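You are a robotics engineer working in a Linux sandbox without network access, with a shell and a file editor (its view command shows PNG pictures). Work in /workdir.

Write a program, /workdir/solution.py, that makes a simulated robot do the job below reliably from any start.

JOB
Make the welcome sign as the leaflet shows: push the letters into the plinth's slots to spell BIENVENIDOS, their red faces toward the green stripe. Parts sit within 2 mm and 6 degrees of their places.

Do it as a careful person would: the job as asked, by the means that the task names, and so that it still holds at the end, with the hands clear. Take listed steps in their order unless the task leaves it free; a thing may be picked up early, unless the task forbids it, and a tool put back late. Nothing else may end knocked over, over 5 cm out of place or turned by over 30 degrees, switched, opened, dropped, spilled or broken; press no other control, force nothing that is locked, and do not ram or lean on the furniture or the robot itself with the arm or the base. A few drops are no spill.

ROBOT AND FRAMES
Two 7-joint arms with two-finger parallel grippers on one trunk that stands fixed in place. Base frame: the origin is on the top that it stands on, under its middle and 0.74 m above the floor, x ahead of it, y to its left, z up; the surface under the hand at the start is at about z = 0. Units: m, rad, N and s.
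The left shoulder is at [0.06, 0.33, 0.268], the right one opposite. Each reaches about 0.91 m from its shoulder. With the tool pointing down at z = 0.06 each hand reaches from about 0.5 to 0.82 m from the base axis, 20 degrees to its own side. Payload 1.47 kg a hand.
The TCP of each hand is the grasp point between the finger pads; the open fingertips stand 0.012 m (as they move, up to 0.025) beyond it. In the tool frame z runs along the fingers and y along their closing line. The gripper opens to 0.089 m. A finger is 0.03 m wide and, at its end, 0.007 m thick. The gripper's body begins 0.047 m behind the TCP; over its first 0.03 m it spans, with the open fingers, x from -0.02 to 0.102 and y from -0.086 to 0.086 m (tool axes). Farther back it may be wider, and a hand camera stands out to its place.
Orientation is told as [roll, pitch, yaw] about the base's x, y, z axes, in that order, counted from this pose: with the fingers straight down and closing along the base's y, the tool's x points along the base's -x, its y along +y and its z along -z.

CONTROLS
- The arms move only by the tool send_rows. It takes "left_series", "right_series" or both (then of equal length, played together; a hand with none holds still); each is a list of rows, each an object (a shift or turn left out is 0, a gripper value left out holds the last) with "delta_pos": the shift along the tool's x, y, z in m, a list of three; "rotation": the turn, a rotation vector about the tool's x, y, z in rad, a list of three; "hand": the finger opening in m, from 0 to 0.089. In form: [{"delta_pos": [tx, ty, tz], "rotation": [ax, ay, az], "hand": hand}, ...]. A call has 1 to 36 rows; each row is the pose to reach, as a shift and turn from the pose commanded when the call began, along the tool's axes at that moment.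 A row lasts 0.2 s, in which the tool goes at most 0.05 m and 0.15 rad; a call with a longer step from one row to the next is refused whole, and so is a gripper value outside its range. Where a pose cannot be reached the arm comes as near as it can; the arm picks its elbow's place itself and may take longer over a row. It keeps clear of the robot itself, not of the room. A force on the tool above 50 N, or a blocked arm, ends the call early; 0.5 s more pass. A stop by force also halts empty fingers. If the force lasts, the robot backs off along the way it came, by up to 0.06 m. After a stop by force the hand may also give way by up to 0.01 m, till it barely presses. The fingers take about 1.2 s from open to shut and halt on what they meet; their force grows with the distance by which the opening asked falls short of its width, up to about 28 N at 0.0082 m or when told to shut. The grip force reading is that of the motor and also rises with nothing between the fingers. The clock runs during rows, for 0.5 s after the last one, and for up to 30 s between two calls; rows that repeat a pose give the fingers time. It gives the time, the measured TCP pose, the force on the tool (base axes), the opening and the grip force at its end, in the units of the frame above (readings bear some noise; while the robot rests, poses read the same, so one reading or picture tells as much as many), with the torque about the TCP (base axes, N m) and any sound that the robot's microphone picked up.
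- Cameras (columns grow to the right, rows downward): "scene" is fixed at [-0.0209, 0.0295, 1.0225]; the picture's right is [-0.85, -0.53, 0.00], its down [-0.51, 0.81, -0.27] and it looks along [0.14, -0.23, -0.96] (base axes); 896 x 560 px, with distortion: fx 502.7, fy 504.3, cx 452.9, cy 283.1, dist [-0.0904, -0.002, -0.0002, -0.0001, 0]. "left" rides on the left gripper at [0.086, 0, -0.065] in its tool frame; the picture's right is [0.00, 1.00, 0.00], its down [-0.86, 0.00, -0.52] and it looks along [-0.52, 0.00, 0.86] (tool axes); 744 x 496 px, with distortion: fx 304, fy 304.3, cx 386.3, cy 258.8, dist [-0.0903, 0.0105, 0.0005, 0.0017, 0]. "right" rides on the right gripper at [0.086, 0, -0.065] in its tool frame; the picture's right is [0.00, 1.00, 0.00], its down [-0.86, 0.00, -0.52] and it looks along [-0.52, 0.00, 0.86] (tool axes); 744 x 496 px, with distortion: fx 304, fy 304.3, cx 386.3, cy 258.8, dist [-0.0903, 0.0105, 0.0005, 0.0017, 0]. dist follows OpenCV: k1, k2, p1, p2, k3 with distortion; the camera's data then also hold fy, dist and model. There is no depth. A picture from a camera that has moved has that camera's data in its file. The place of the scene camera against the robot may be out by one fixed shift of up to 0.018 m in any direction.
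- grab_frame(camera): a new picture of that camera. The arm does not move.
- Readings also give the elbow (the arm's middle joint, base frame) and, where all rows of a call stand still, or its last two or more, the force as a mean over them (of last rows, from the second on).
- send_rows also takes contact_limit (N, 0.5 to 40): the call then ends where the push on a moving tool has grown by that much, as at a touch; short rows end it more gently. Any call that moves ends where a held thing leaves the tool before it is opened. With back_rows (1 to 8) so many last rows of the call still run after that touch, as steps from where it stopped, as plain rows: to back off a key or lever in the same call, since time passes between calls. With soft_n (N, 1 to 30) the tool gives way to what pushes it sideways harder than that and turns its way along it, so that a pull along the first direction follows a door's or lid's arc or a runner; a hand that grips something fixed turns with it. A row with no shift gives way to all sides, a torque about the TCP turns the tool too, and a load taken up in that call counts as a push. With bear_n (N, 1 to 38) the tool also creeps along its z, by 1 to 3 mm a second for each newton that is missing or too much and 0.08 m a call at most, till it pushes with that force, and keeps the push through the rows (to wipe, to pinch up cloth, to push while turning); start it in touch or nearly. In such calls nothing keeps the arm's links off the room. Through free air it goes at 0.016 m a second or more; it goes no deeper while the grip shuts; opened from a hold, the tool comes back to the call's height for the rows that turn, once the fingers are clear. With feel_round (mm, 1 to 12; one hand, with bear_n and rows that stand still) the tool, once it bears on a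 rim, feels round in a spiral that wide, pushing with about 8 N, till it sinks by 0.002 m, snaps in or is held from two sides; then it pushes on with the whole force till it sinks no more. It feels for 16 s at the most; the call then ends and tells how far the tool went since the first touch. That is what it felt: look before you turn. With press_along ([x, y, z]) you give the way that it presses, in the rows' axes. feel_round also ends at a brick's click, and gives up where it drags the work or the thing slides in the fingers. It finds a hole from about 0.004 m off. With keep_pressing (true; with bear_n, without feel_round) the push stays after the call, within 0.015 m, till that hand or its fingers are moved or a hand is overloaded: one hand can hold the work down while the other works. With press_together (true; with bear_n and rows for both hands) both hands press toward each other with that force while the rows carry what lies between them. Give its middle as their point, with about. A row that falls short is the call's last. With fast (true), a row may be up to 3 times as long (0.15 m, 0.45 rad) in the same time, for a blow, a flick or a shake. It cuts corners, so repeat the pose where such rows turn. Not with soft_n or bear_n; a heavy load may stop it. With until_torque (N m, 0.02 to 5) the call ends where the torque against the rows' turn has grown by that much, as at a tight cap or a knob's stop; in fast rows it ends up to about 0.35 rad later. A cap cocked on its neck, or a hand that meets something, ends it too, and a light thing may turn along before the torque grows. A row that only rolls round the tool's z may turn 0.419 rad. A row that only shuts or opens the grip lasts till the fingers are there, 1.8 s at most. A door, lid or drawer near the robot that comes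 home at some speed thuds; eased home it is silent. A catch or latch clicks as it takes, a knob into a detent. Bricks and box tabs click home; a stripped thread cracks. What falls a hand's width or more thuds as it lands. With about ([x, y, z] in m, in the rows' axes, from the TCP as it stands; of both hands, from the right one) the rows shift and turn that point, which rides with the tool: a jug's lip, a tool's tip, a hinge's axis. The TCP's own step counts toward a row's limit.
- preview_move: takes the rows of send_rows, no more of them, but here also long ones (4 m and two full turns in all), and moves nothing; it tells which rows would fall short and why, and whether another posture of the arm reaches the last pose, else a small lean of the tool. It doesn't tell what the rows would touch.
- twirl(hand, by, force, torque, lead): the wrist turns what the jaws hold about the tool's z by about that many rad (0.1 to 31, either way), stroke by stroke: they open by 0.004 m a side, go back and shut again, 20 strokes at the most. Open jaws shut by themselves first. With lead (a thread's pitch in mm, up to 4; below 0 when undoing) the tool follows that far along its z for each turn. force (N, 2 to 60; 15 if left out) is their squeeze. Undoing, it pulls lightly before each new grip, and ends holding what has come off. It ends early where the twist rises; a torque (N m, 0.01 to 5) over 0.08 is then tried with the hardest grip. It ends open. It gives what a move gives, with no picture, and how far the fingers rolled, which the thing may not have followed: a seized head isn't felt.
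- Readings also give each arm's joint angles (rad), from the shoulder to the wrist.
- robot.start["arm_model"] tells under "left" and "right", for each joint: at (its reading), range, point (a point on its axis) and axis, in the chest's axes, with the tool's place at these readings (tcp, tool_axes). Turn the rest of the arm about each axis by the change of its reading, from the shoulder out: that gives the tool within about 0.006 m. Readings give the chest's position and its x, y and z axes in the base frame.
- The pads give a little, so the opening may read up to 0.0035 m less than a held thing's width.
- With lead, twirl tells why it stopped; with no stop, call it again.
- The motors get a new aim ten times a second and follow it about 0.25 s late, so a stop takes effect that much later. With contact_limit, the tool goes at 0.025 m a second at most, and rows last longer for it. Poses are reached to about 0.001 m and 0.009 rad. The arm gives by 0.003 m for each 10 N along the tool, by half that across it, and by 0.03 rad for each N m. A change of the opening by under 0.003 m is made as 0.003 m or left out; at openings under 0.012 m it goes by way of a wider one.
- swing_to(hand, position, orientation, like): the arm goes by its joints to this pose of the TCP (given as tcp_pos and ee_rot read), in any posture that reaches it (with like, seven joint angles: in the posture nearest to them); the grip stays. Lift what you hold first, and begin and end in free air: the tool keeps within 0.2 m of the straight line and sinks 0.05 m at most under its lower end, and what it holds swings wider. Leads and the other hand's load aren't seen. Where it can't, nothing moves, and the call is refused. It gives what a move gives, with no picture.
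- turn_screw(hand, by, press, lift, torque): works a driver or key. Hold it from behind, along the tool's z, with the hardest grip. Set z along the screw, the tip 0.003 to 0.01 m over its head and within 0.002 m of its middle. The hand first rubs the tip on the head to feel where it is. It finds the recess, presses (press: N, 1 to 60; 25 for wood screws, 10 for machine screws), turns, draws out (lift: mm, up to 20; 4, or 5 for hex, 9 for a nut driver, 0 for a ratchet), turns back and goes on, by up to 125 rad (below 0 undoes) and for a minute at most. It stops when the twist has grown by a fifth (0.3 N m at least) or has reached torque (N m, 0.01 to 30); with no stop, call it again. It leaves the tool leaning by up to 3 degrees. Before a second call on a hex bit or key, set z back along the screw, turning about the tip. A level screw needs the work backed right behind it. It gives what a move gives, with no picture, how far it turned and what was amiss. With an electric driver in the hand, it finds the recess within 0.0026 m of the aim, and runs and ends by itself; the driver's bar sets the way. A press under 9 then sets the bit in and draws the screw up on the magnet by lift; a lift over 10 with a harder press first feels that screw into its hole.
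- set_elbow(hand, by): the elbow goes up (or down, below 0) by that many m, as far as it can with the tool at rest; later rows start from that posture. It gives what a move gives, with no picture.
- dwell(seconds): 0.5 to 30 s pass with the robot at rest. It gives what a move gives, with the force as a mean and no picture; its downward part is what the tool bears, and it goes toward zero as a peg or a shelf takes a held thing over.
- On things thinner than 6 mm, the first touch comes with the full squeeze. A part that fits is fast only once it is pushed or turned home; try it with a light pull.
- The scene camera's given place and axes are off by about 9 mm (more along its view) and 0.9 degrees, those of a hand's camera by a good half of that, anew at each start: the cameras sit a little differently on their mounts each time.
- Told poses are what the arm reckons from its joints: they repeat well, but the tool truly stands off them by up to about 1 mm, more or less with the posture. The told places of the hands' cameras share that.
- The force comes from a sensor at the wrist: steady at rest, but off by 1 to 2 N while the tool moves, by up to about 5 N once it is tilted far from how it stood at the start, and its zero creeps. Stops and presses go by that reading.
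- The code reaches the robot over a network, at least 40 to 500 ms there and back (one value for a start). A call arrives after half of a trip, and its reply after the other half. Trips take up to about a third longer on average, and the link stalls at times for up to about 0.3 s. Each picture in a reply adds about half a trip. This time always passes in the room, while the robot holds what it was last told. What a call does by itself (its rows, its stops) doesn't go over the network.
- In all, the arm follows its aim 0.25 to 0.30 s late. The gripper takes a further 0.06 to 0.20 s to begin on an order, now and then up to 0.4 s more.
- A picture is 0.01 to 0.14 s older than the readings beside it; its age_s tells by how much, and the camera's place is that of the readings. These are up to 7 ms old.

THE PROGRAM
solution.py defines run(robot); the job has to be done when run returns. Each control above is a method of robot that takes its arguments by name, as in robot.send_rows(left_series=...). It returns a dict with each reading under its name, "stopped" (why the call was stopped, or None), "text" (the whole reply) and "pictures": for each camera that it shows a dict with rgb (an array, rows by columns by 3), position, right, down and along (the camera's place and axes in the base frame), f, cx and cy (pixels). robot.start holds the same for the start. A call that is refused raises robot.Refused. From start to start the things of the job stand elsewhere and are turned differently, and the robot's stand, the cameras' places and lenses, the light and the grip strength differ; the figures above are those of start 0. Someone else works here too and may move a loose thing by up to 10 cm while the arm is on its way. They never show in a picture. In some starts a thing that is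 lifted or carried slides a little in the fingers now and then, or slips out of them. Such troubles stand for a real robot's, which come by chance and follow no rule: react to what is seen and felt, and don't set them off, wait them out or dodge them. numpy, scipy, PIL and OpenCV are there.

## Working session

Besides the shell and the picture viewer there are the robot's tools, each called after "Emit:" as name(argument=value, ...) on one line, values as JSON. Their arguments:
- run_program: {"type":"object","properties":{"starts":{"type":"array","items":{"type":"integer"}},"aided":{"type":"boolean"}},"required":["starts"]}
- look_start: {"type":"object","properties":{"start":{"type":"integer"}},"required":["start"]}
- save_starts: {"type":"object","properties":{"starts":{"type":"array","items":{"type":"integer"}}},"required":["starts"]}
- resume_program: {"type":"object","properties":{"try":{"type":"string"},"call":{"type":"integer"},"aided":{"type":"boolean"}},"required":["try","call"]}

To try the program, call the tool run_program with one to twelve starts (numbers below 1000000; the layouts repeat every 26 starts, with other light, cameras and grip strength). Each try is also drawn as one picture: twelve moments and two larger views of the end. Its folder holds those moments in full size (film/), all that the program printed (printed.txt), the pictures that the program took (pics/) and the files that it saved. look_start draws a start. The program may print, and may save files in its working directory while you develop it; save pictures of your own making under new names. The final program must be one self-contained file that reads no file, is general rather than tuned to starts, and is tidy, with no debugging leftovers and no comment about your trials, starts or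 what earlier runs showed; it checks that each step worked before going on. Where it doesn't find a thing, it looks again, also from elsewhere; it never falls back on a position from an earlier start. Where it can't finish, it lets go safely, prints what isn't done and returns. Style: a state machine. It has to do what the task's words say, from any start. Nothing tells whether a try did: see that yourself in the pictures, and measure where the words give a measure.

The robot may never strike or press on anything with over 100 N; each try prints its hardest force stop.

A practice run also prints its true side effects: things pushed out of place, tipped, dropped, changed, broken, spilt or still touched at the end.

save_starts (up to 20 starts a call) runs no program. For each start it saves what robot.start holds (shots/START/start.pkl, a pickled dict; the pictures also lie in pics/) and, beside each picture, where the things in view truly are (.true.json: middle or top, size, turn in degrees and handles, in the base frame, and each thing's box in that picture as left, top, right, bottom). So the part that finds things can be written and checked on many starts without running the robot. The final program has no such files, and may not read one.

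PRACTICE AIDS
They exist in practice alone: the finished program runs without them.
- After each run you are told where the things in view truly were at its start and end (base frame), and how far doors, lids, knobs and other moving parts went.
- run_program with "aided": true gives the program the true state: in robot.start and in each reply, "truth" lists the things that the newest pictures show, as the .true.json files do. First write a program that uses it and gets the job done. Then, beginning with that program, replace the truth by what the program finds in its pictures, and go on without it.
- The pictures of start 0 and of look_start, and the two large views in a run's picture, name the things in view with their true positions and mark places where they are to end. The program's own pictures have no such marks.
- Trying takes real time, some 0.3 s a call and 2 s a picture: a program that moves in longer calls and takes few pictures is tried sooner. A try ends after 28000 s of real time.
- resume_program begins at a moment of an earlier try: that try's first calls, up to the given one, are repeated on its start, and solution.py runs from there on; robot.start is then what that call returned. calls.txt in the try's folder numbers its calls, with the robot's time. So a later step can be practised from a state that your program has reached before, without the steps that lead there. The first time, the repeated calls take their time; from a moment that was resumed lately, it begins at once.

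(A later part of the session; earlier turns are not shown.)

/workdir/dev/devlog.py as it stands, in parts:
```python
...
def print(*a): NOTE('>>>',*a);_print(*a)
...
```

Emit:
run_program(starts=[161,162,163,164,165,166,168,169,170,171,172,173])

```text
start 161: the program ran to its end; ended at 552 s after 340 calls; force stops 0; side effects: none; picture: runs/037_start161/film.png
truly, at the start (base frame, m): sign plinth middle [0.217, -0.172, 0.019], turned -80.0 degrees; red letter b middle [0.175, -0.52, 0.043], turned -90.0 degrees; red letter i middle [0.175, 0.21, 0.043], turned -90.0 degrees; red letter e middle [0.235, 0.15, 0.043], turned -90.0 degrees; red letter n middle [0.115, -0.46, 0.043], turned -90.0 degrees; red letter v middle [0.115, 0.21, 0.043], turned -90.0 degrees; red letter e middle [0.235, -0.52, 0.043], turned -90.0 degrees; red letter n middle [0.175, 0.15, 0.043], turned -90.0 degrees; red letter i middle [0.175, -0.46, 0.043], turned -90.0 degrees; red letter d middle [0.115, -0.52, 0.043], turned -90.0 degrees; red letter o middle [0.235, 0.21, 0.043], turned -90.0 degrees; red letter s middle [0.115, 0.15, 0.043], turned -90.0 degrees; leaflet middle [0.512, -0.183, 0.133], turned -87.0 degrees
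truly, at the end (base frame, m): sign plinth middle [0.217, -0.171, 0.019], turned -80.0 degrees; red letter b middle [0.185, 0.013, 0.063], turned -80.0 degrees; red letter i middle [0.19, -0.021, 0.063], turned -80.0 degrees; red letter e middle [0.196, -0.052, 0.063], turned -80.0 degrees; red letter n middle [0.224, -0.212, 0.063], turned -80.0 degrees; red letter v middle [0.211, -0.133, 0.063], turned -80.0 degrees; red letter e middle [0.218, -0.173, 0.063], turned -80.0 degrees; red letter n middle [0.203, -0.091, 0.063], turned -80.0 degrees; red letter i middle [0.23, -0.247, 0.063], turned -80.0 degrees; red letter d middle [0.236, -0.279, 0.063], turned -80.0 degrees; red letter o middle [0.243, -0.318, 0.063], turned -80.0 degrees; red letter s middle [0.25, -0.356, 0.063], turned -80.0 degrees; handle bar middle [0.075, 0.62, 0.018], turned -90.0 degrees
The sign is done.

start 162: the program ran to its end; ended at 590 s after 361 calls; force stops 0; side effects: none; picture: runs/037_start162/film.png
truly, at the start (base frame, m): sign plinth middle [0.222, -0.182, 0.019], turned -93.0 degrees; red letter b middle [0.175, -0.52, 0.043], turned -90.0 degrees; red letter i middle [0.175, 0.21, 0.043], turned -90.0 degrees; red letter e middle [0.235, 0.15, 0.043], turned -90.0 degrees; red letter n middle [0.115, -0.46, 0.043], turned -90.0 degrees; red letter v middle [0.115, 0.21, 0.043], turned -90.0 degrees; red letter e middle [0.235, -0.52, 0.043], turned -90.0 degrees; red letter n middle [0.175, 0.15, 0.043], turned -90.0 degrees; red letter i middle [0.175, -0.46, 0.043], turned -90.0 degrees; red letter d middle [0.115, -0.52, 0.043], turned -90.0 degrees; red letter o middle [0.235, 0.21, 0.043], turned -90.0 degrees; red letter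 s middle [0.115, 0.15, 0.043], turned -90.0 degrees; leaflet middle [0.437, -0.174, 0.133], turned -100.0 degrees
truly, at the end (base frame, m): sign plinth middle [0.222, -0.182, 0.019], turned -93.0 degrees; red letter b middle [0.232, 0.005, 0.063], turned -93.0 degrees; red letter i middle [0.231, -0.028, 0.063], turned -93.0 degrees; red letter e middle [0.229, -0.06, 0.063], turned -93.0 degrees; red letter n middle [0.219, -0.223, 0.063], turned -93.0 degrees; red letter v middle [0.224, -0.143, 0.063], turned -93.0 degrees; red letter e middle [0.222, -0.183, 0.063], turned -93.0 degrees; red letter n middle [0.226, -0.1, 0.063], turned -93.0 degrees; red letter i middle [0.217, -0.257, 0.063], turned -93.0 degrees; red letter d middle [0.216, -0.291, 0.063], turned -93.0 degrees; red letter o middle [0.213, -0.33, 0.063], turned -93.0 degrees; red letter s middle [0.211, -0.369, 0.063], turned -93.0 degrees; handle bar middle [0.075, 0.62, 0.018], turned -90.0 degrees
The sign is done.

start 163: the program ran to its end; ended at 531 s after 336 calls; force stops 0; side effects: none; picture: runs/037_start163/film.png
truly, at the start (base frame, m): sign plinth middle [0.233, -0.206, 0.019], turned -78.0 degrees; red letter b middle [0.175, -0.52, 0.043], turned -90.0 degrees; red letter i middle [0.175, 0.21, 0.043], turned -90.0 degrees; red letter e middle [0.235, 0.15, 0.043], turned -90.0 degrees; red letter n middle [0.115, -0.46, 0.043], turned -90.0 degrees; red letter v middle [0.115, 0.21, 0.043], turned -90.0 degrees; red letter e middle [0.235, -0.52, 0.043], turned -90.0 degrees; red letter n middle [0.175, 0.15, 0.043], turned -90.0 degrees; red letter i middle [0.175, -0.46, 0.043], turned -90.0 degrees; red letter d middle [0.115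, -0.52, 0.043], turned -90.0 degrees; red letter o middle [0.235, 0.21, 0.043], turned -90.0 degrees; red letter s middle [0.115, 0.15, 0.043], turned -90.0 degrees; leaflet middle [0.482, -0.258, 0.133], turned -95.0 degrees
truly, at the end (base frame, m): sign plinth middle [0.233, -0.206, 0.019], turned -78.0 degrees; red letter b middle [0.195, -0.023, 0.063], turned -78.0 degrees; red letter i middle [0.203, -0.056, 0.063], turned -78.0 degrees; red letter e middle [0.209, -0.088, 0.063], turned -78.0 degrees; red letter n middle [0.242, -0.247, 0.063], turned -79.0 degrees; red letter v middle [0.226, -0.168, 0.063], turned -78.0 degrees; red letter e middle [0.234, -0.208, 0.063], turned -78.0 degrees; red letter n middle [0.217, -0.126, 0.063], turned -78.0 degrees; red letter i middle [0.249, -0.281, 0.063], turned -78.0 degrees; red letter d middle [0.256, -0.313, 0.063], turned -78.0 degrees; red letter o middle [0.264, -0.352, 0.063], turned -78.0 degrees; red letter s middle [0.272, -0.39, 0.063], turned -79.0 degrees
The sign is done.

start 164: the program ran to its end; ended at 784 s after 442 calls; force stops 0; side effects: none; picture: runs/037_start164/film.png
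truly, at the start (base frame, m): sign plinth middle [0.216, -0.208, 0.019], turned 93.0 degrees; red letter b middle [0.175, -0.52, 0.043], turned -90.0 degrees; red letter i middle [0.175, 0.21, 0.043], turned -90.0 degrees; red letter e middle [0.235, 0.15, 0.043], turned -90.0 degrees; red letter n middle [0.115, -0.46, 0.043], turned -90.0 degrees; red letter v middle [0.115, 0.21, 0.043], turned -90.0 degrees; red letter e middle [0.235, -0.52, 0.043], turned -90.0 degrees; red letter n middle [0.175, 0.15, 0.043], turned -90.0 degrees; red letter i middle [0.175, -0.46, 0.043], turned -90.0 degrees; red letter d middle [0.115, -0.52, 0.043], turned -90.0 degrees; red letter o middle [0.235, 0.21, 0.043], turned -90.0 degrees; red letter s middle [0.115, 0.15, 0.043], turned -90.0 degrees; leaflet middle [0.433, -0.077, 0.133], turned -95.0 degrees
truly, at the end (base frame, m): sign plinth middle [0.216, -0.208, 0.019], turned 93.0 degrees; red letter b middle [0.227, -0.395, 0.063], turned 93.0 degrees; red letter i middle [0.212, -0.132, 0.063], turned 93.0 degrees; red letter e middle [0.223, -0.329, 0.063], turned 93.0 degrees; red letter n middle [0.214, -0.167, 0.063], turned 93.0 degrees; red letter v middle [0.218, -0.247, 0.063], turned 93.0 degrees; red letter e middle [0.216, -0.206, 0.063], turned 93.0 degrees; red letter n middle [0.221, -0.289, 0.063], turned 93.0 degrees; red letter i middle [0.225, -0.361, 0.063], turned 93.0 degrees; red letter d middle [0.21, -0.099, 0.063], turned 93.0 degrees; red letter o middle [0.208, -0.06, 0.063], turned 93.0 degrees; red letter s middle [0.206, -0.021, 0.063], turned 93.0 degrees; handle bar middle [0.075, 0.62, 0.018], turned -90.0 degrees
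CARRY: the right arm was stopped on its way
The sign is done.

start 165: the program ran to its end; ended at 929 s after 528 calls; force stops 0; side effects: none; picture: runs/037_start165/film.png
truly, at the start (base frame, m): sign plinth middle [0.226, -0.156, 0.019], turned -89.0 degrees; red letter b middle [0.175, -0.52, 0.043], turned -90.0 degrees; red letter i middle [0.175, 0.21, 0.043], turned -90.0 degrees; red letter e middle [0.235, 0.15, 0.043], turned -90.0 degrees; red letter n middle [0.115, -0.46, 0.043], turned -90.0 degrees; red letter v middle [0.115, 0.21, 0.043], turned -90.0 degrees; red letter e middle [0.235, -0.52, 0.043], turned -90.0 degrees; red letter n middle [0.175, 0.15, 0.043], turned -90.0 degrees; red letter i middle [0.175, -0.46, 0.043], turned -90.0 degrees; red letter d middle [0.115, -0.52, 0.043], turned -90.0 degrees; red letter o middle [0.235, 0.21, 0.043], turned -90.0 degrees; red letter s middle [0.115, 0.15, 0.043], turned -90.0 degrees; leaflet middle [0.497, -0.144, 0.133], turned -94.0 degrees
truly, at the end (base frame, m): sign plinth middle [0.226, -0.156, 0.019], turned -89.0 degrees; red letter b middle [0.225, 0.031, 0.063], turned -89.0 degrees; red letter i middle [0.225, -0.002, 0.063], turned -90.0 degrees; red letter e middle [0.225, -0.034, 0.063], turned -89.0 degrees; red letter n middle [0.227, -0.197, 0.063], turned -89.0 degrees; red letter v middle [0.226, -0.117, 0.063], turned -89.0 degrees; red letter e middle [0.227, -0.157, 0.063], turned -89.0 degrees; red letter n middle [0.226, -0.074, 0.063], turned -90.0 degrees; red letter i middle [0.227, -0.232, 0.063], turned -89.0 degrees; red letter d middle [0.228, -0.265, 0.063], turned -89.0 degrees; red letter o middle [0.228, -0.304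, 0.063], turned -89.0 degrees; red letter s middle [0.228, -0.343, 0.063], turned -90.0 degrees
CARRY: the right arm was stopped on its way
The O has to be put down and gripped afresh.
CARRY: the right arm was stopped on its way
INSERT: the left hand was stopped short
INSERT: the left hand was stopped short
The sign is done.

start 166: the program ran to its end; ended at 635 s after 354 calls; force stops 0; side effects: none; picture: runs/037_start166/film.png
truly, at the start (base frame, m): sign plinth middle [0.217, -0.147, 0.019], turned 99.0 degrees; red letter b middle [0.175, -0.52, 0.043], turned -90.0 degrees; red letter i middle [0.175, 0.21, 0.043], turned -90.0 degrees; red letter e middle [0.235, 0.15, 0.043], turned -90.0 degrees; red letter n middle [0.115, -0.46, 0.043], turned -90.0 degrees; red letter v middle [0.115, 0.21, 0.043], turned -90.0 degrees; red letter e middle [0.235, -0.52, 0.043], turned -90.0 degrees; red letter n middle [0.175, 0.15, 0.043], turned -90.0 degrees; red letter i middle [0.175, -0.46, 0.043], turned -90.0 degrees; red letter d middle [0.115, -0.52, 0.043], turned -90.0 degrees; red letter o middle [0.235, 0.21, 0.043], turned -90.0 degrees; red letter s middle [0.115, 0.15, 0.043], turned -90.0 degrees; leaflet middle [0.469, -0.11, 0.133], turned -106.0 degrees
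truly, at the end (base frame, m): sign plinth middle [0.217, -0.147, 0.019], turned 99.0 degrees; red letter b middle [0.246, -0.332, 0.063], turned 99.0 degrees; red letter i middle [0.205, -0.071, 0.063], turned 99.0 degrees; red letter e middle [0.236, -0.267, 0.063], turned 99.0 degrees; red letter n middle [0.21, -0.106, 0.063], turned 98.0 degrees; red letter v middle [0.223, -0.185, 0.063], turned 99.0 degrees; red letter e middle [0.217, -0.145, 0.063], turned 99.0 degrees; red letter n middle [0.229, -0.227, 0.063], turned 99.0 degrees; red letter i middle [0.241, -0.298, 0.063], turned 99.0 degrees; red letter d middle [0.2, -0.039, 0.063], turned 99.0 degrees; red letter o middle [0.194, 0.0, 0.063], turned 99.0 degrees; red letter s middle [0.188, 0.039, 0.063], turned 99.0 degrees; handle bar middle [0.075, 0.62, 0.018], turned -90.0 degrees
The sign is done.

start 168: the program ran to its end; ended at 549 s after 332 calls; force stops 0; side effects: none; picture: runs/037_start168/film.png
truly, at the start (base frame, m): sign plinth middle [0.202, -0.181, 0.019], turned -81.0 degrees; red letter b middle [0.175, -0.52, 0.043], turned -90.0 degrees; red letter i middle [0.175, 0.21, 0.043], turned -90.0 degrees; red letter e middle [0.235, 0.15, 0.043], turned -90.0 degrees; red letter n middle [0.115, -0.46, 0.043], turned -90.0 degrees; red letter v middle [0.115, 0.21, 0.043], turned -90.0 degrees; red letter e middle [0.235, -0.52, 0.043], turned -90.0 degrees; red letter n middle [0.175, 0.15, 0.043], turned -90.0 degrees; red letter i middle [0.175, -0.46, 0.043], turned -90.0 degrees; red letter d middle [0.115, -0.52, 0.043], turned -90.0 degrees; red letter o middle [0.235, 0.21, 0.043], turned -90.0 degrees; red letter s middle [0.115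, 0.15, 0.043], turned -90.0 degrees; leaflet middle [0.482, -0.124, 0.133], turned -82.0 degrees
truly, at the end (base frame, m): sign plinth middle [0.202, -0.181, 0.019], turned -81.0 degrees; red letter b middle [0.174, 0.003, 0.063], turned -81.0 degrees; red letter i middle [0.179, -0.03, 0.063], turned -81.0 degrees; red letter e middle [0.184, -0.061, 0.063], turned -81.0 degrees; red letter n middle [0.208, -0.222, 0.063], turned -82.0 degrees; red letter v middle [0.196, -0.143, 0.063], turned -81.0 degrees; red letter e middle [0.202, -0.183, 0.063], turned -81.0 degrees; red letter n middle [0.19, -0.1, 0.063], turned -81.0 degrees; red letter i middle [0.213, -0.256, 0.063], turned -81.0 degrees; red letter d middle [0.218, -0.289, 0.063], turned -81.0 degrees; red letter o middle [0.224, -0.328, 0.063], turned -82.0 degrees; red letter s middle [0.23, -0.367, 0.063], turned -82.0 degrees; handle bar middle [0.075, 0.62, 0.018], turned -90.0 degrees
The sign is done.

start 169: the program ran to its end; ended at 546 s after 342 calls; force stops 0; side effects: none; picture: runs/037_start169/film.png
truly, at the start (base frame, m): sign plinth middle [0.203, -0.192, 0.019], turned -86.0 degrees; red letter b middle [0.175, -0.52, 0.043], turned -90.0 degrees; red letter i middle [0.175, 0.21, 0.043], turned -90.0 degrees; red letter e middle [0.235, 0.15, 0.043], turned -90.0 degrees; red letter n middle [0.115, -0.46, 0.043], turned -90.0 degrees; red letter v middle [0.115, 0.21, 0.043], turned -90.0 degrees; red letter e middle [0.235, -0.52, 0.043], turned -90.0 degrees; red letter n middle [0.175, 0.15, 0.043], turned -90.0 degrees; red letter i middle [0.175, -0.46, 0.043], turned -90.0 degrees; red letter d middle [0.115, -0.52, 0.043],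 turned -90.0 degrees; red letter o middle [0.235, 0.21, 0.043], turned -90.0 degrees; red letter s middle [0.115, 0.15, 0.043], turned -90.0 degrees; leaflet middle [0.469, -0.221, 0.133], turned -97.0 degrees
truly, at the end (base frame, m): sign plinth middle [0.203, -0.192, 0.019], turned -86.0 degrees; red letter b middle [0.191, -0.006, 0.063], turned -86.0 degrees; red letter i middle [0.193, -0.039, 0.063], turned -86.0 degrees; red letter e middle [0.196, -0.071, 0.063], turned -86.0 degrees; red letter n middle [0.206, -0.234, 0.063], turned -86.0 degrees; red letter v middle [0.201, -0.154, 0.063], turned -86.0 degrees; red letter e middle [0.204, -0.194, 0.063], turned -86.0 degrees; red letter n middle [0.198, -0.111, 0.063], turned -86.0 degrees; red letter i middle [0.209, -0.268, 0.063], turned -86.0 degrees; red letter d middle [0.211, -0.301, 0.063], turned -86.0 degrees; red letter o middle [0.213, -0.341, 0.063], turned -86.0 degrees; red letter s middle [0.216, -0.379, 0.063], turned -86.0 degrees; handle bar middle [0.075, 0.62, 0.018], turned -90.0 degrees
The sign is done.

start 170: the program ran to its end; ended at 606 s after 355 calls; force stops 0; side effects: none; picture: runs/037_start170/film.png
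truly, at the start (base frame, m): sign plinth middle [0.24, -0.145, 0.019], turned 82.0 degrees; red letter b middle [0.175, -0.52, 0.043], turned -90.0 degrees; red letter i middle [0.175, 0.21, 0.043], turned -90.0 degrees; red letter e middle [0.235, 0.15, 0.043], turned -90.0 degrees; red letter n middle [0.115, -0.46, 0.043], turned -90.0 degrees; red letter v middle [0.115, 0.21, 0.043], turned -90.0 degrees; red letter e middle [0.235, -0.52, 0.043], turned -90.0 degrees; red letter n middle [0.175, 0.15, 0.043], turned -90.0 degrees; red letter i middle [0.175, -0.46, 0.043], turned -90.0 degrees; red letter d middle [0.115, -0.52, 0.043], turned -90.0 degrees; red letter o middle [0.235, 0.21, 0.043], turned -90.0 degrees; red letter s middle [0.115, 0.15, 0.043], turned -90.0 degrees; leaflet middle [0.505, -0.124, 0.133], turned -84.0 degrees
truly, at the end (base frame, m): sign plinth middle [0.24, -0.145, 0.019], turned 82.0 degrees; red letter b middle [0.214, -0.33, 0.063], turned 82.0 degrees; red letter i middle [0.25, -0.069, 0.063], turned 82.0 degrees; red letter e middle [0.24, -0.143, 0.063], turned 82.0 degrees; red letter n middle [0.246, -0.104, 0.063], turned 82.0 degrees; red letter v middle [0.234, -0.183, 0.063], turned 82.0 degrees; red letter e middle [0.223, -0.265, 0.063], turned 82.0 degrees; red letter n middle [0.229, -0.226, 0.063], turned 82.0 degrees; red letter i middle [0.219, -0.296, 0.063], turned 82.0 degrees; red letter d middle [0.255, -0.037, 0.063], turned 82.0 degrees; red letter o middle [0.26, 0.003, 0.063], turned 82.0 degrees; red letter s middle [0.265, 0.041, 0.063], turned 82.0 degrees; handle bar middle [0.075, 0.62, 0.018], turned -90.0 degrees
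The sign is done.

start 171: the program ran to its end; ended at 624 s after 383 calls; force stops 0; side effects: none; picture: runs/037_start171/film.png
truly, at the start (base frame, m): sign plinth middle [0.206, -0.207, 0.019], turned 89.0 degrees; red letter b middle [0.175, -0.52, 0.043], turned -90.0 degrees; red letter i middle [0.175, 0.21, 0.043], turned -90.0 degrees; red letter e middle [0.235, 0.15, 0.043], turned -90.0 degrees; red letter n middle [0.115, -0.46, 0.043], turned -90.0 degrees; red letter v middle [0.115, 0.21, 0.043], turned -90.0 degrees; red letter e middle [0.235, -0.52, 0.043], turned -90.0 degrees; red letter n middle [0.175, 0.15, 0.043], turned -90.0 degrees; red letter i middle [0.175, -0.46, 0.043], turned -90.0 degrees; red letter d middle [0.115, -0.52, 0.043], turned -90.0 degrees; red letter o middle [0.235, 0.21, 0.043], turned -90.0 degrees; red letter s middle [0.115, 0.15, 0.043], turned -90.0 degrees; leaflet middle [0.41, -0.224, 0.133], turned -98.0 degrees
truly, at the end (base frame, m): sign plinth middle [0.206, -0.207, 0.019], turned 89.0 degrees; red letter b middle [0.203, -0.394, 0.063], turned 89.0 degrees; red letter i middle [0.207, -0.131, 0.063], turned 89.0 degrees; red letter e middle [0.204, -0.329, 0.063], turned 89.0 degrees; red letter n middle [0.207, -0.166, 0.063], turned 89.0 degrees; red letter v middle [0.205, -0.246, 0.063], turned 89.0 degrees; red letter e middle [0.206, -0.205, 0.063], turned 89.0 degrees; red letter n middle [0.205, -0.289, 0.063], turned 89.0 degrees; red letter i middle [0.203, -0.361, 0.063], turned 89.0 degrees; red letter d middle [0.208, -0.098, 0.063], turned 89.0 degrees; red letter o middle [0.209, -0.058, 0.063], turned 89.0 degrees; red letter s middle [0.209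, -0.02, 0.063], turned 89.0 degrees; handle bar middle [0.075, 0.62, 0.018], turned -90.0 degrees
The sign is done.

start 172: the program ran to its end; ended at 592 s after 339 calls; force stops 0; side effects: none; picture: runs/037_start172/film.png
truly, at the start (base frame, m): sign plinth middle [0.248, -0.181, 0.019], turned -100.0 degrees; red letter b middle [0.175, -0.52, 0.043], turned -90.0 degrees; red letter i middle [0.175, 0.21, 0.043], turned -90.0 degrees; red letter e middle [0.235, 0.15, 0.043], turned -90.0 degrees; red letter n middle [0.115, -0.46, 0.043], turned -90.0 degrees; red letter v middle [0.115, 0.21, 0.043], turned -90.0 degrees; red letter e middle [0.235, -0.52, 0.043], turned -90.0 degrees; red letter n middle [0.175, 0.15, 0.043], turned -90.0 degrees; red letter i middle [0.175, -0.46, 0.043], turned -90.0 degrees; red letter d middle [0.115, -0.52, 0.043], turned -90.0 degrees; red letter o middle [0.235, 0.21, 0.043], turned -90.0 degrees; red letter s middle [0.115, 0.15, 0.043], turned -90.0 degrees; leaflet middle [0.487, -0.097, 0.133], turned -94.0 degrees
truly, at the end (base frame, m): sign plinth middle [0.248, -0.181, 0.019], turned -100.0 degrees; red letter b middle [0.28, 0.003, 0.063], turned -100.0 degrees; red letter i middle [0.275, -0.03, 0.063], turned -100.0 degrees; red letter e middle [0.269, -0.062, 0.063], turned -100.0 degrees; red letter n middle [0.242, -0.222, 0.063], turned -100.0 degrees; red letter v middle [0.255, -0.143, 0.063], turned -100.0 degrees; red letter e middle [0.248, -0.183, 0.063], turned -100.0 degrees; red letter n middle [0.262, -0.101, 0.063], turned -100.0 degrees; red letter i middle [0.236, -0.256, 0.063], turned -100.0 degrees; red letter d middle [0.23, -0.289,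 0.063], turned -100.0 degrees; red letter o middle [0.223, -0.328, 0.063], turned -100.0 degrees; red letter s middle [0.217, -0.366, 0.063], turned -99.0 degrees; handle bar middle [0.075, 0.62, 0.018], turned -90.0 degrees
The sign is done.

start 173: the program ran to its end; ended at 634 s after 339 calls; force stops 0; side effects: none; picture: runs/037_start173/film.png
truly, at the start (base frame, m): sign plinth middle [0.221, -0.197, 0.019], turned -90.0 degrees; red letter b middle [0.175, -0.52, 0.043], turned -90.0 degrees; red letter i middle [0.175, 0.21, 0.043], turned -90.0 degrees; red letter e middle [0.235, 0.15, 0.043], turned -90.0 degrees; red letter n middle [0.115, -0.46, 0.043], turned -90.0 degrees; red letter v middle [0.115, 0.21, 0.043], turned -90.0 degrees; red letter e middle [0.235, -0.52, 0.043], turned -90.0 degrees; red letter n middle [0.175, 0.15, 0.043], turned -90.0 degrees; red letter i middle [0.175, -0.46, 0.043], turned -90.0 degrees; red letter d middle [0.115, -0.52, 0.043], turned -90.0 degrees; red letter o middle [0.235, 0.21, 0.043], turned -90.0 degrees; red letter s middle [0.115, 0.15, 0.043], turned -90.0 degrees; leaflet middle [0.417, -0.258, 0.133], turned -90.0 degrees
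truly, at the end (base frame, m): sign plinth middle [0.221, -0.197, 0.019], turned -90.0 degrees; red letter b middle [0.22, -0.01, 0.063], turned -90.0 degrees; red letter i middle [0.22, -0.044, 0.063], turned -89.0 degrees; red letter e middle [0.22, -0.076, 0.063], turned -89.0 degrees; red letter n middle [0.221, -0.239, 0.063], turned -89.0 degrees; red letter v middle [0.221, -0.159, 0.063], turned -89.0 degrees; red letter e middle [0.221, -0.199, 0.063], turned -89.0 degrees; red letter n middle [0.221, -0.115, 0.063], turned -89.0 degrees; red letter i middle [0.221, -0.273, 0.063], turned -89.0 degrees; red letter d middle [0.222, -0.306, 0.063], turned -90.0 degrees; red letter o middle [0.222, -0.346, 0.063], turned -89.0 degrees; red letter s middle [0.222, -0.385, 0.063], turned -89.0 degrees; handle bar middle [0.075, 0.62, 0.018], turned -90.0 degrees
The sign is done.
```

```bash
cd /workdir; md5sum solution.py dev/final_v37.py; ls runs/037_start165 | head -20; ls runs/037_start165/film | head -20; grep -il "stopped\|left the tool" runs/037_start16[45]/*.txt; grep -i "left the tool\|stop" runs/037_start16[45]/calls.txt | grep -vi "changed by as much" | cut -c1-220 | head -12; grep -n "^SLOT_X\|^WORD" solution.py
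```

```text
c05369f7d57a9ce9c9e0cdee15d3e373  solution.py
c05369f7d57a9ce9c9e0cdee15d3e373  dev/final_v37.py
calls.txt
film
film.png
pics
printed.txt
solution.py
00_0s.png
01_35s.png
02_72s.png
03_107s.png
04_152s.png
05_217s.png
06_270s.png
07_374s.png
08_529s.png
09_661s.png
10_794s.png
11_929s.png
runs/037_start164/printed.txt
runs/037_start165/printed.txt
612:WORD = "BIENVENIDOS"
614:SLOT_X = np.array([-186.7, -153.2, -121.3, -81.7, -38.6, 1.8, 41.4, 76.1, 109.3, 148.7, 187.5]) / 1000
```

View /workdir/runs/037_start165/film.png

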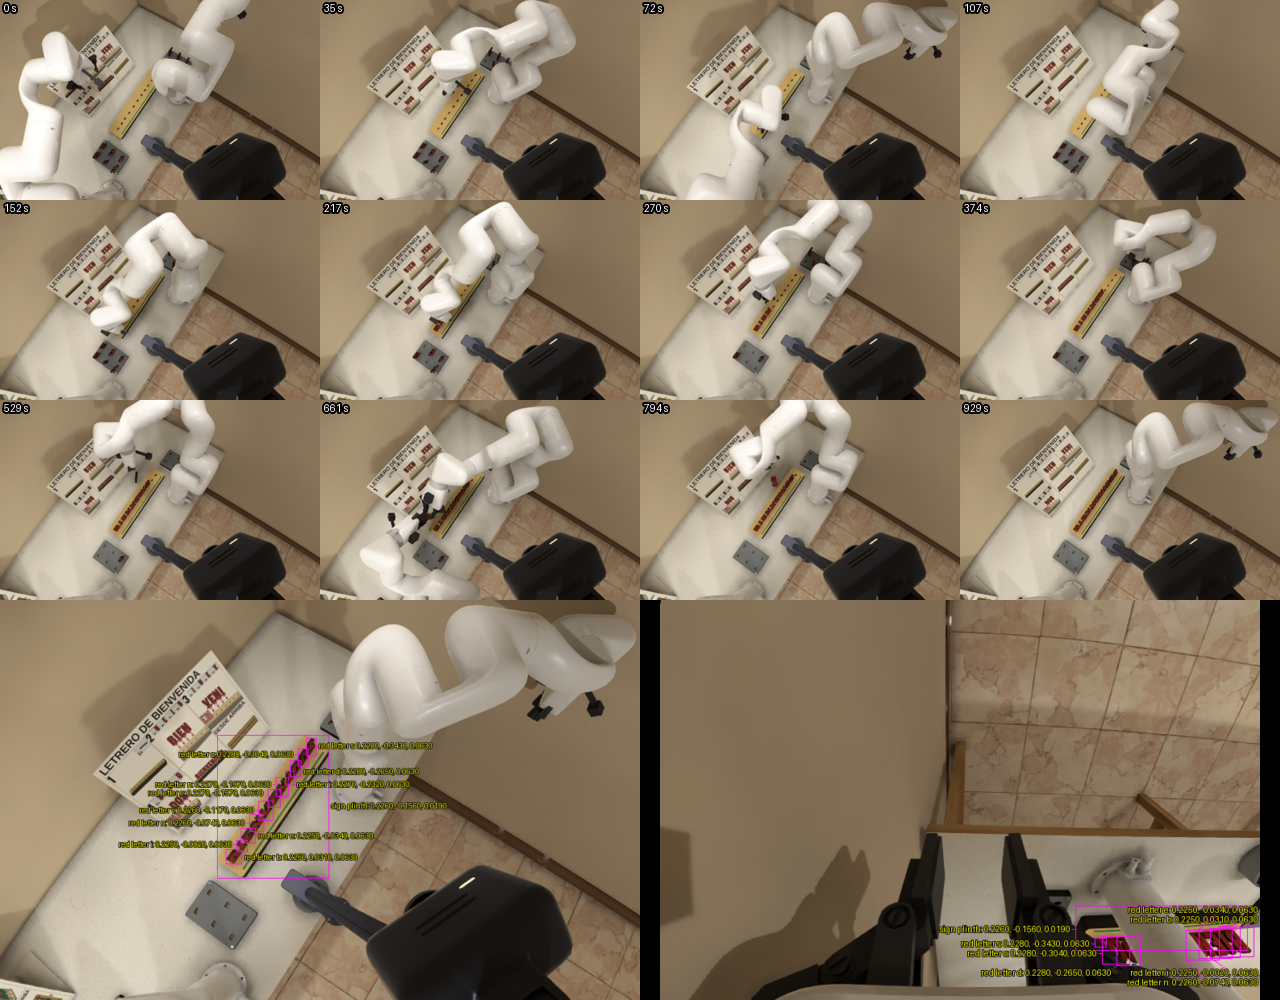

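```bash
cd /workdir; python3 - <<'E'
import glob,os,cv2,numpy as np
def pics(s): return sorted(glob.glob(f'runs/037_start{s}/pics/*.png'),key=lambda f:int(os.path.basename(f).split('_')[0]))
tiles=[]
for s in (161,162,163,164,165,166,168,169,170,171,172,173):
    best=None
    for f in pics(s)[-3:]:
        im=cv2.imread(f); r=im.astype(int); red=((r[...,2]>1.7*r[...,1])&(r[...,2]>60)).sum()
        if best is None or red>best[0]: best=(red,im)
    im=cv2.resize(best[1][40:400],(558,270),interpolation=cv2.INTER_AREA); cv2.putText(im,str(s),(5,22),0,0.7,(255,255,0),2); tiles.append(im)
cv2.imwrite('/tmp/end12.png',np.vstack([np.hstack(tiles[i:i+3]) for i in range(0,12,3)]))
E
head -3 runs/037_start164/calls.txt | cut -c1-200; for s in 164 165; do grep -n "swing" runs/037_start$s/calls.txt | grep -iv "swing_to *$" | grep -i "stop\|left the" | cut -c1-200; done; ls runs/037_start164/pics | wc -l; ls runs/037_start161/pics | wc -l
```

```text
1 1.6 s send_rows
2 2.8 s send_rows
3 5.2 s send_rows
118
100
```

View /tmp/end12.png

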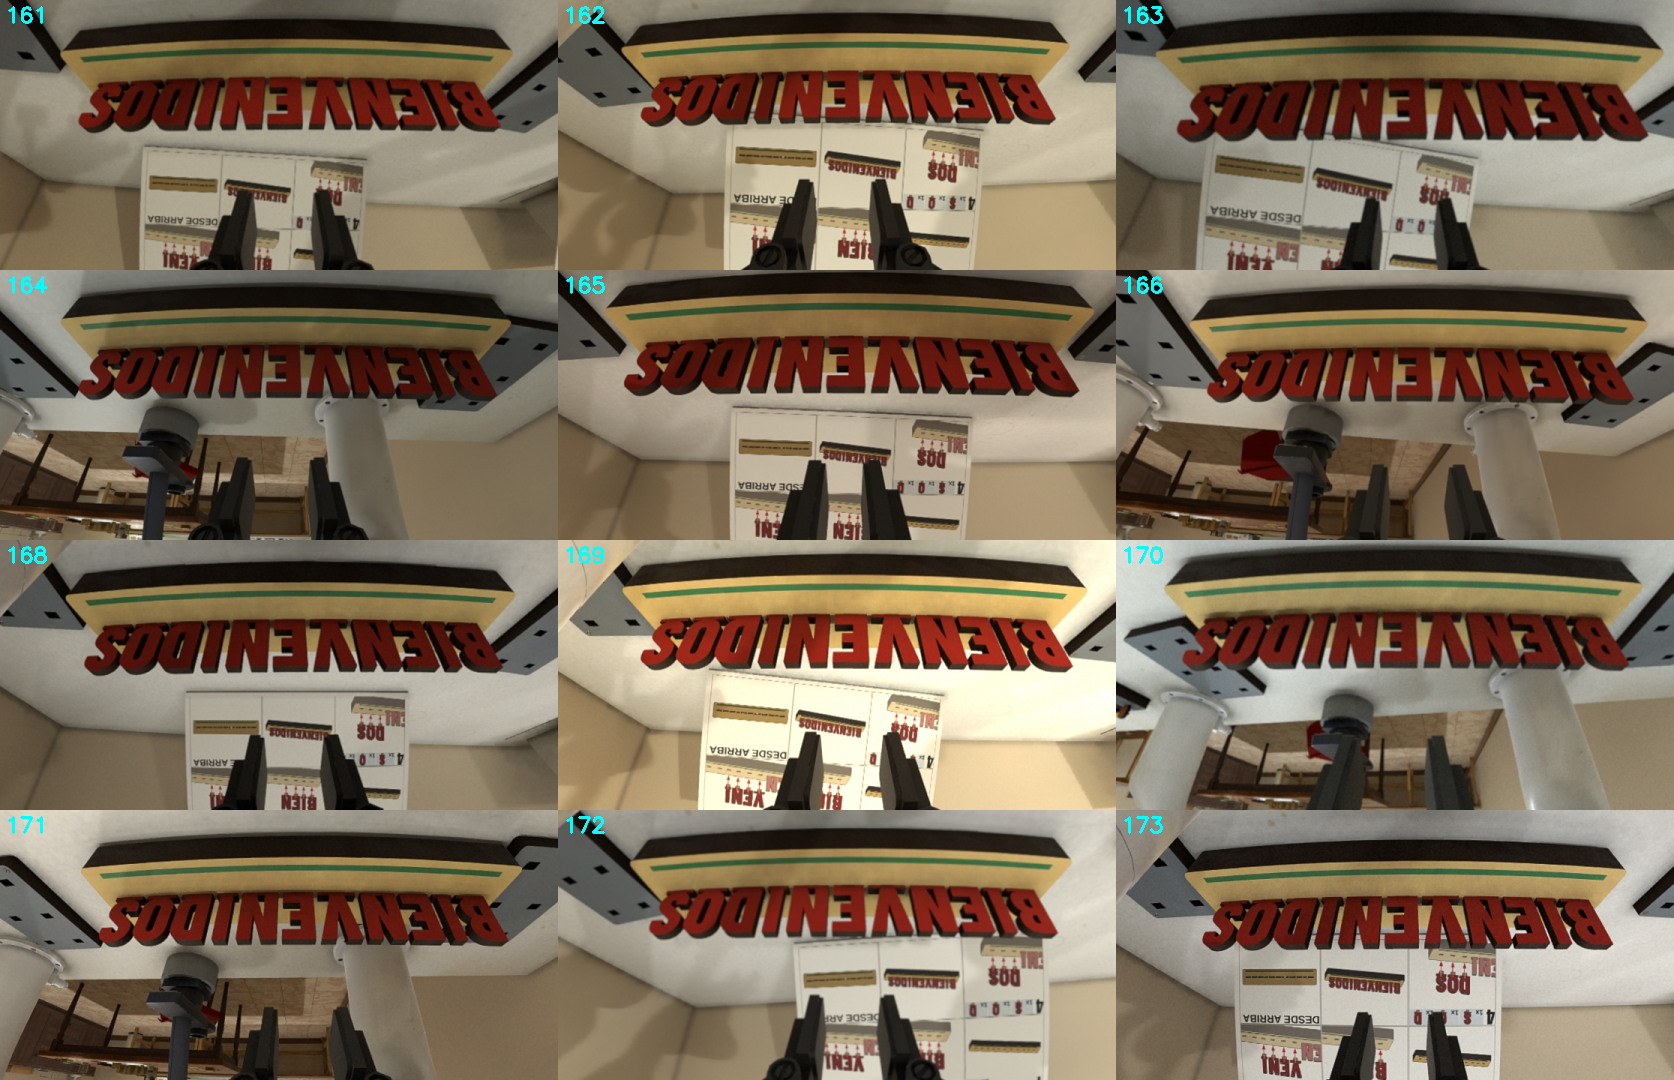

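```bash
cd /workdir; cat > /tmp/meas.py <<'E'
import numpy as np,sys
SX=np.array([-186.7,-153.2,-121.3,-81.7,-38.6,1.8,41.4,76.1,109.3,148.7,187.5])
N='BIENVENIDOS'
for line in sys.stdin:
    v=line.split(); s=v[0]; v=np.array(v[1:],float); P,yaw,L=v[:2],np.radians(v[2]),v[3:].reshape(11,2)
    d=np.array([np.cos(yaw),np.sin(yaw)]); o=np.argsort((L-P)@d); D=L[o]-P
    d=D.T@SX; d/=np.linalg.norm(d)
    print(s,''.join(N[i] for i in o),'worst off %.1f mm'%np.linalg.norm(D-np.outer(SX,d),axis=1).max(),'line vs plinth %.1f deg'%np.degrees(np.arctan2(d[1],d[0])-yaw))
E
python3 /tmp/meas.py <<'E'
161 217 -171 -80 185 13 190 -21 196 -52 224 -212 211 -133 218 -173 203 -91 230 -247 236 -279 243 -318 250 -356
162 222 -182 -93 232 5 231 -28 229 -60 219 -223 224 -143 222 -183 226 -100 217 -257 216 -291 213 -330 211 -369
163 233 -206 -78 195 -23 203 -56 209 -88 242 -247 226 -168 234 -208 217 -126 249 -281 256 -313 264 -352 272 -390
164 216 -208 93 227 -395 212 -132 223 -329 214 -167 218 -247 216 -206 221 -289 225 -361 210 -99 208 -60 206 -21
165 226 -156 -89 225 31 225 -2 225 -34 227 -197 226 -117 227 -157 226 -74 227 -232 228 -265 228 -304 228 -343
166 217 -147 99 246 -332 205 -71 236 -267 210 -106 223 -185 217 -145 229 -227 241 -298 200 -39 194 0 188 39
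168 202 -181 -81 174 3 179 -30 184 -61 208 -222 196 -143 202 -183 190 -100 213 -256 218 -289 224 -328 230 -367
169 203 -192 -86 191 -6 193 -39 196 -71 206 -234 201 -154 204 -194 198 -111 209 -268 211 -301 213 -341 216 -379
170 240 -145 82 214 -330 250 -69 240 -143 246 -104 234 -183 223 -265 229 -226 219 -296 255 -37 260 3 265 41
171 206 -207 89 203 -394 207 -131 204 -329 207 -166 205 -246 206 -205 205 -289 203 -361 208 -98 209 -58 209 -20
172 248 -181 -100 280 3 275 -30 269 -62 242 -222 255 -143 248 -183 262 -101 236 -256 230 -289 223 -328 217 -366
173 221 -197 -90 220 -10 220 -44 220 -76 221 -239 221 -159 221 -199 221 -115 221 -273 222 -306 222 -346 222 -385
E
md5sum solution.py
```

```text
161 BIENVENIDOS worst off 1.1 mm line vs plinth 0.0 deg
162 BIENVENIDOS worst off 1.2 mm line vs plinth -0.3 deg
163 BIENVENIDOS worst off 1.2 mm line vs plinth -0.2 deg
164 BIENVENIDOS worst off 0.8 mm line vs plinth 0.2 deg
165 BIENVENIDOS worst off 1.3 mm line vs plinth -0.5 deg
166 BIENVENIDOS worst off 1.0 mm line vs plinth -0.1 deg
168 BIENVENIDOS worst off 0.6 mm line vs plinth -0.4 deg
169 BIENVENIDOS worst off 1.1 mm line vs plinth -0.2 deg
170 BIENVENIDOS worst off 0.8 mm line vs plinth 0.2 deg
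171 BIENVENIDOS worst off 0.9 mm line vs plinth 0.0 deg
172 BIENVENIDOS worst off 1.1 mm line vs plinth 0.3 deg
173 BIENVENIDOS worst off 0.6 mm line vs plinth 0.3 deg
c05369f7d57a9ce9c9e0cdee15d3e373  solution.py
```

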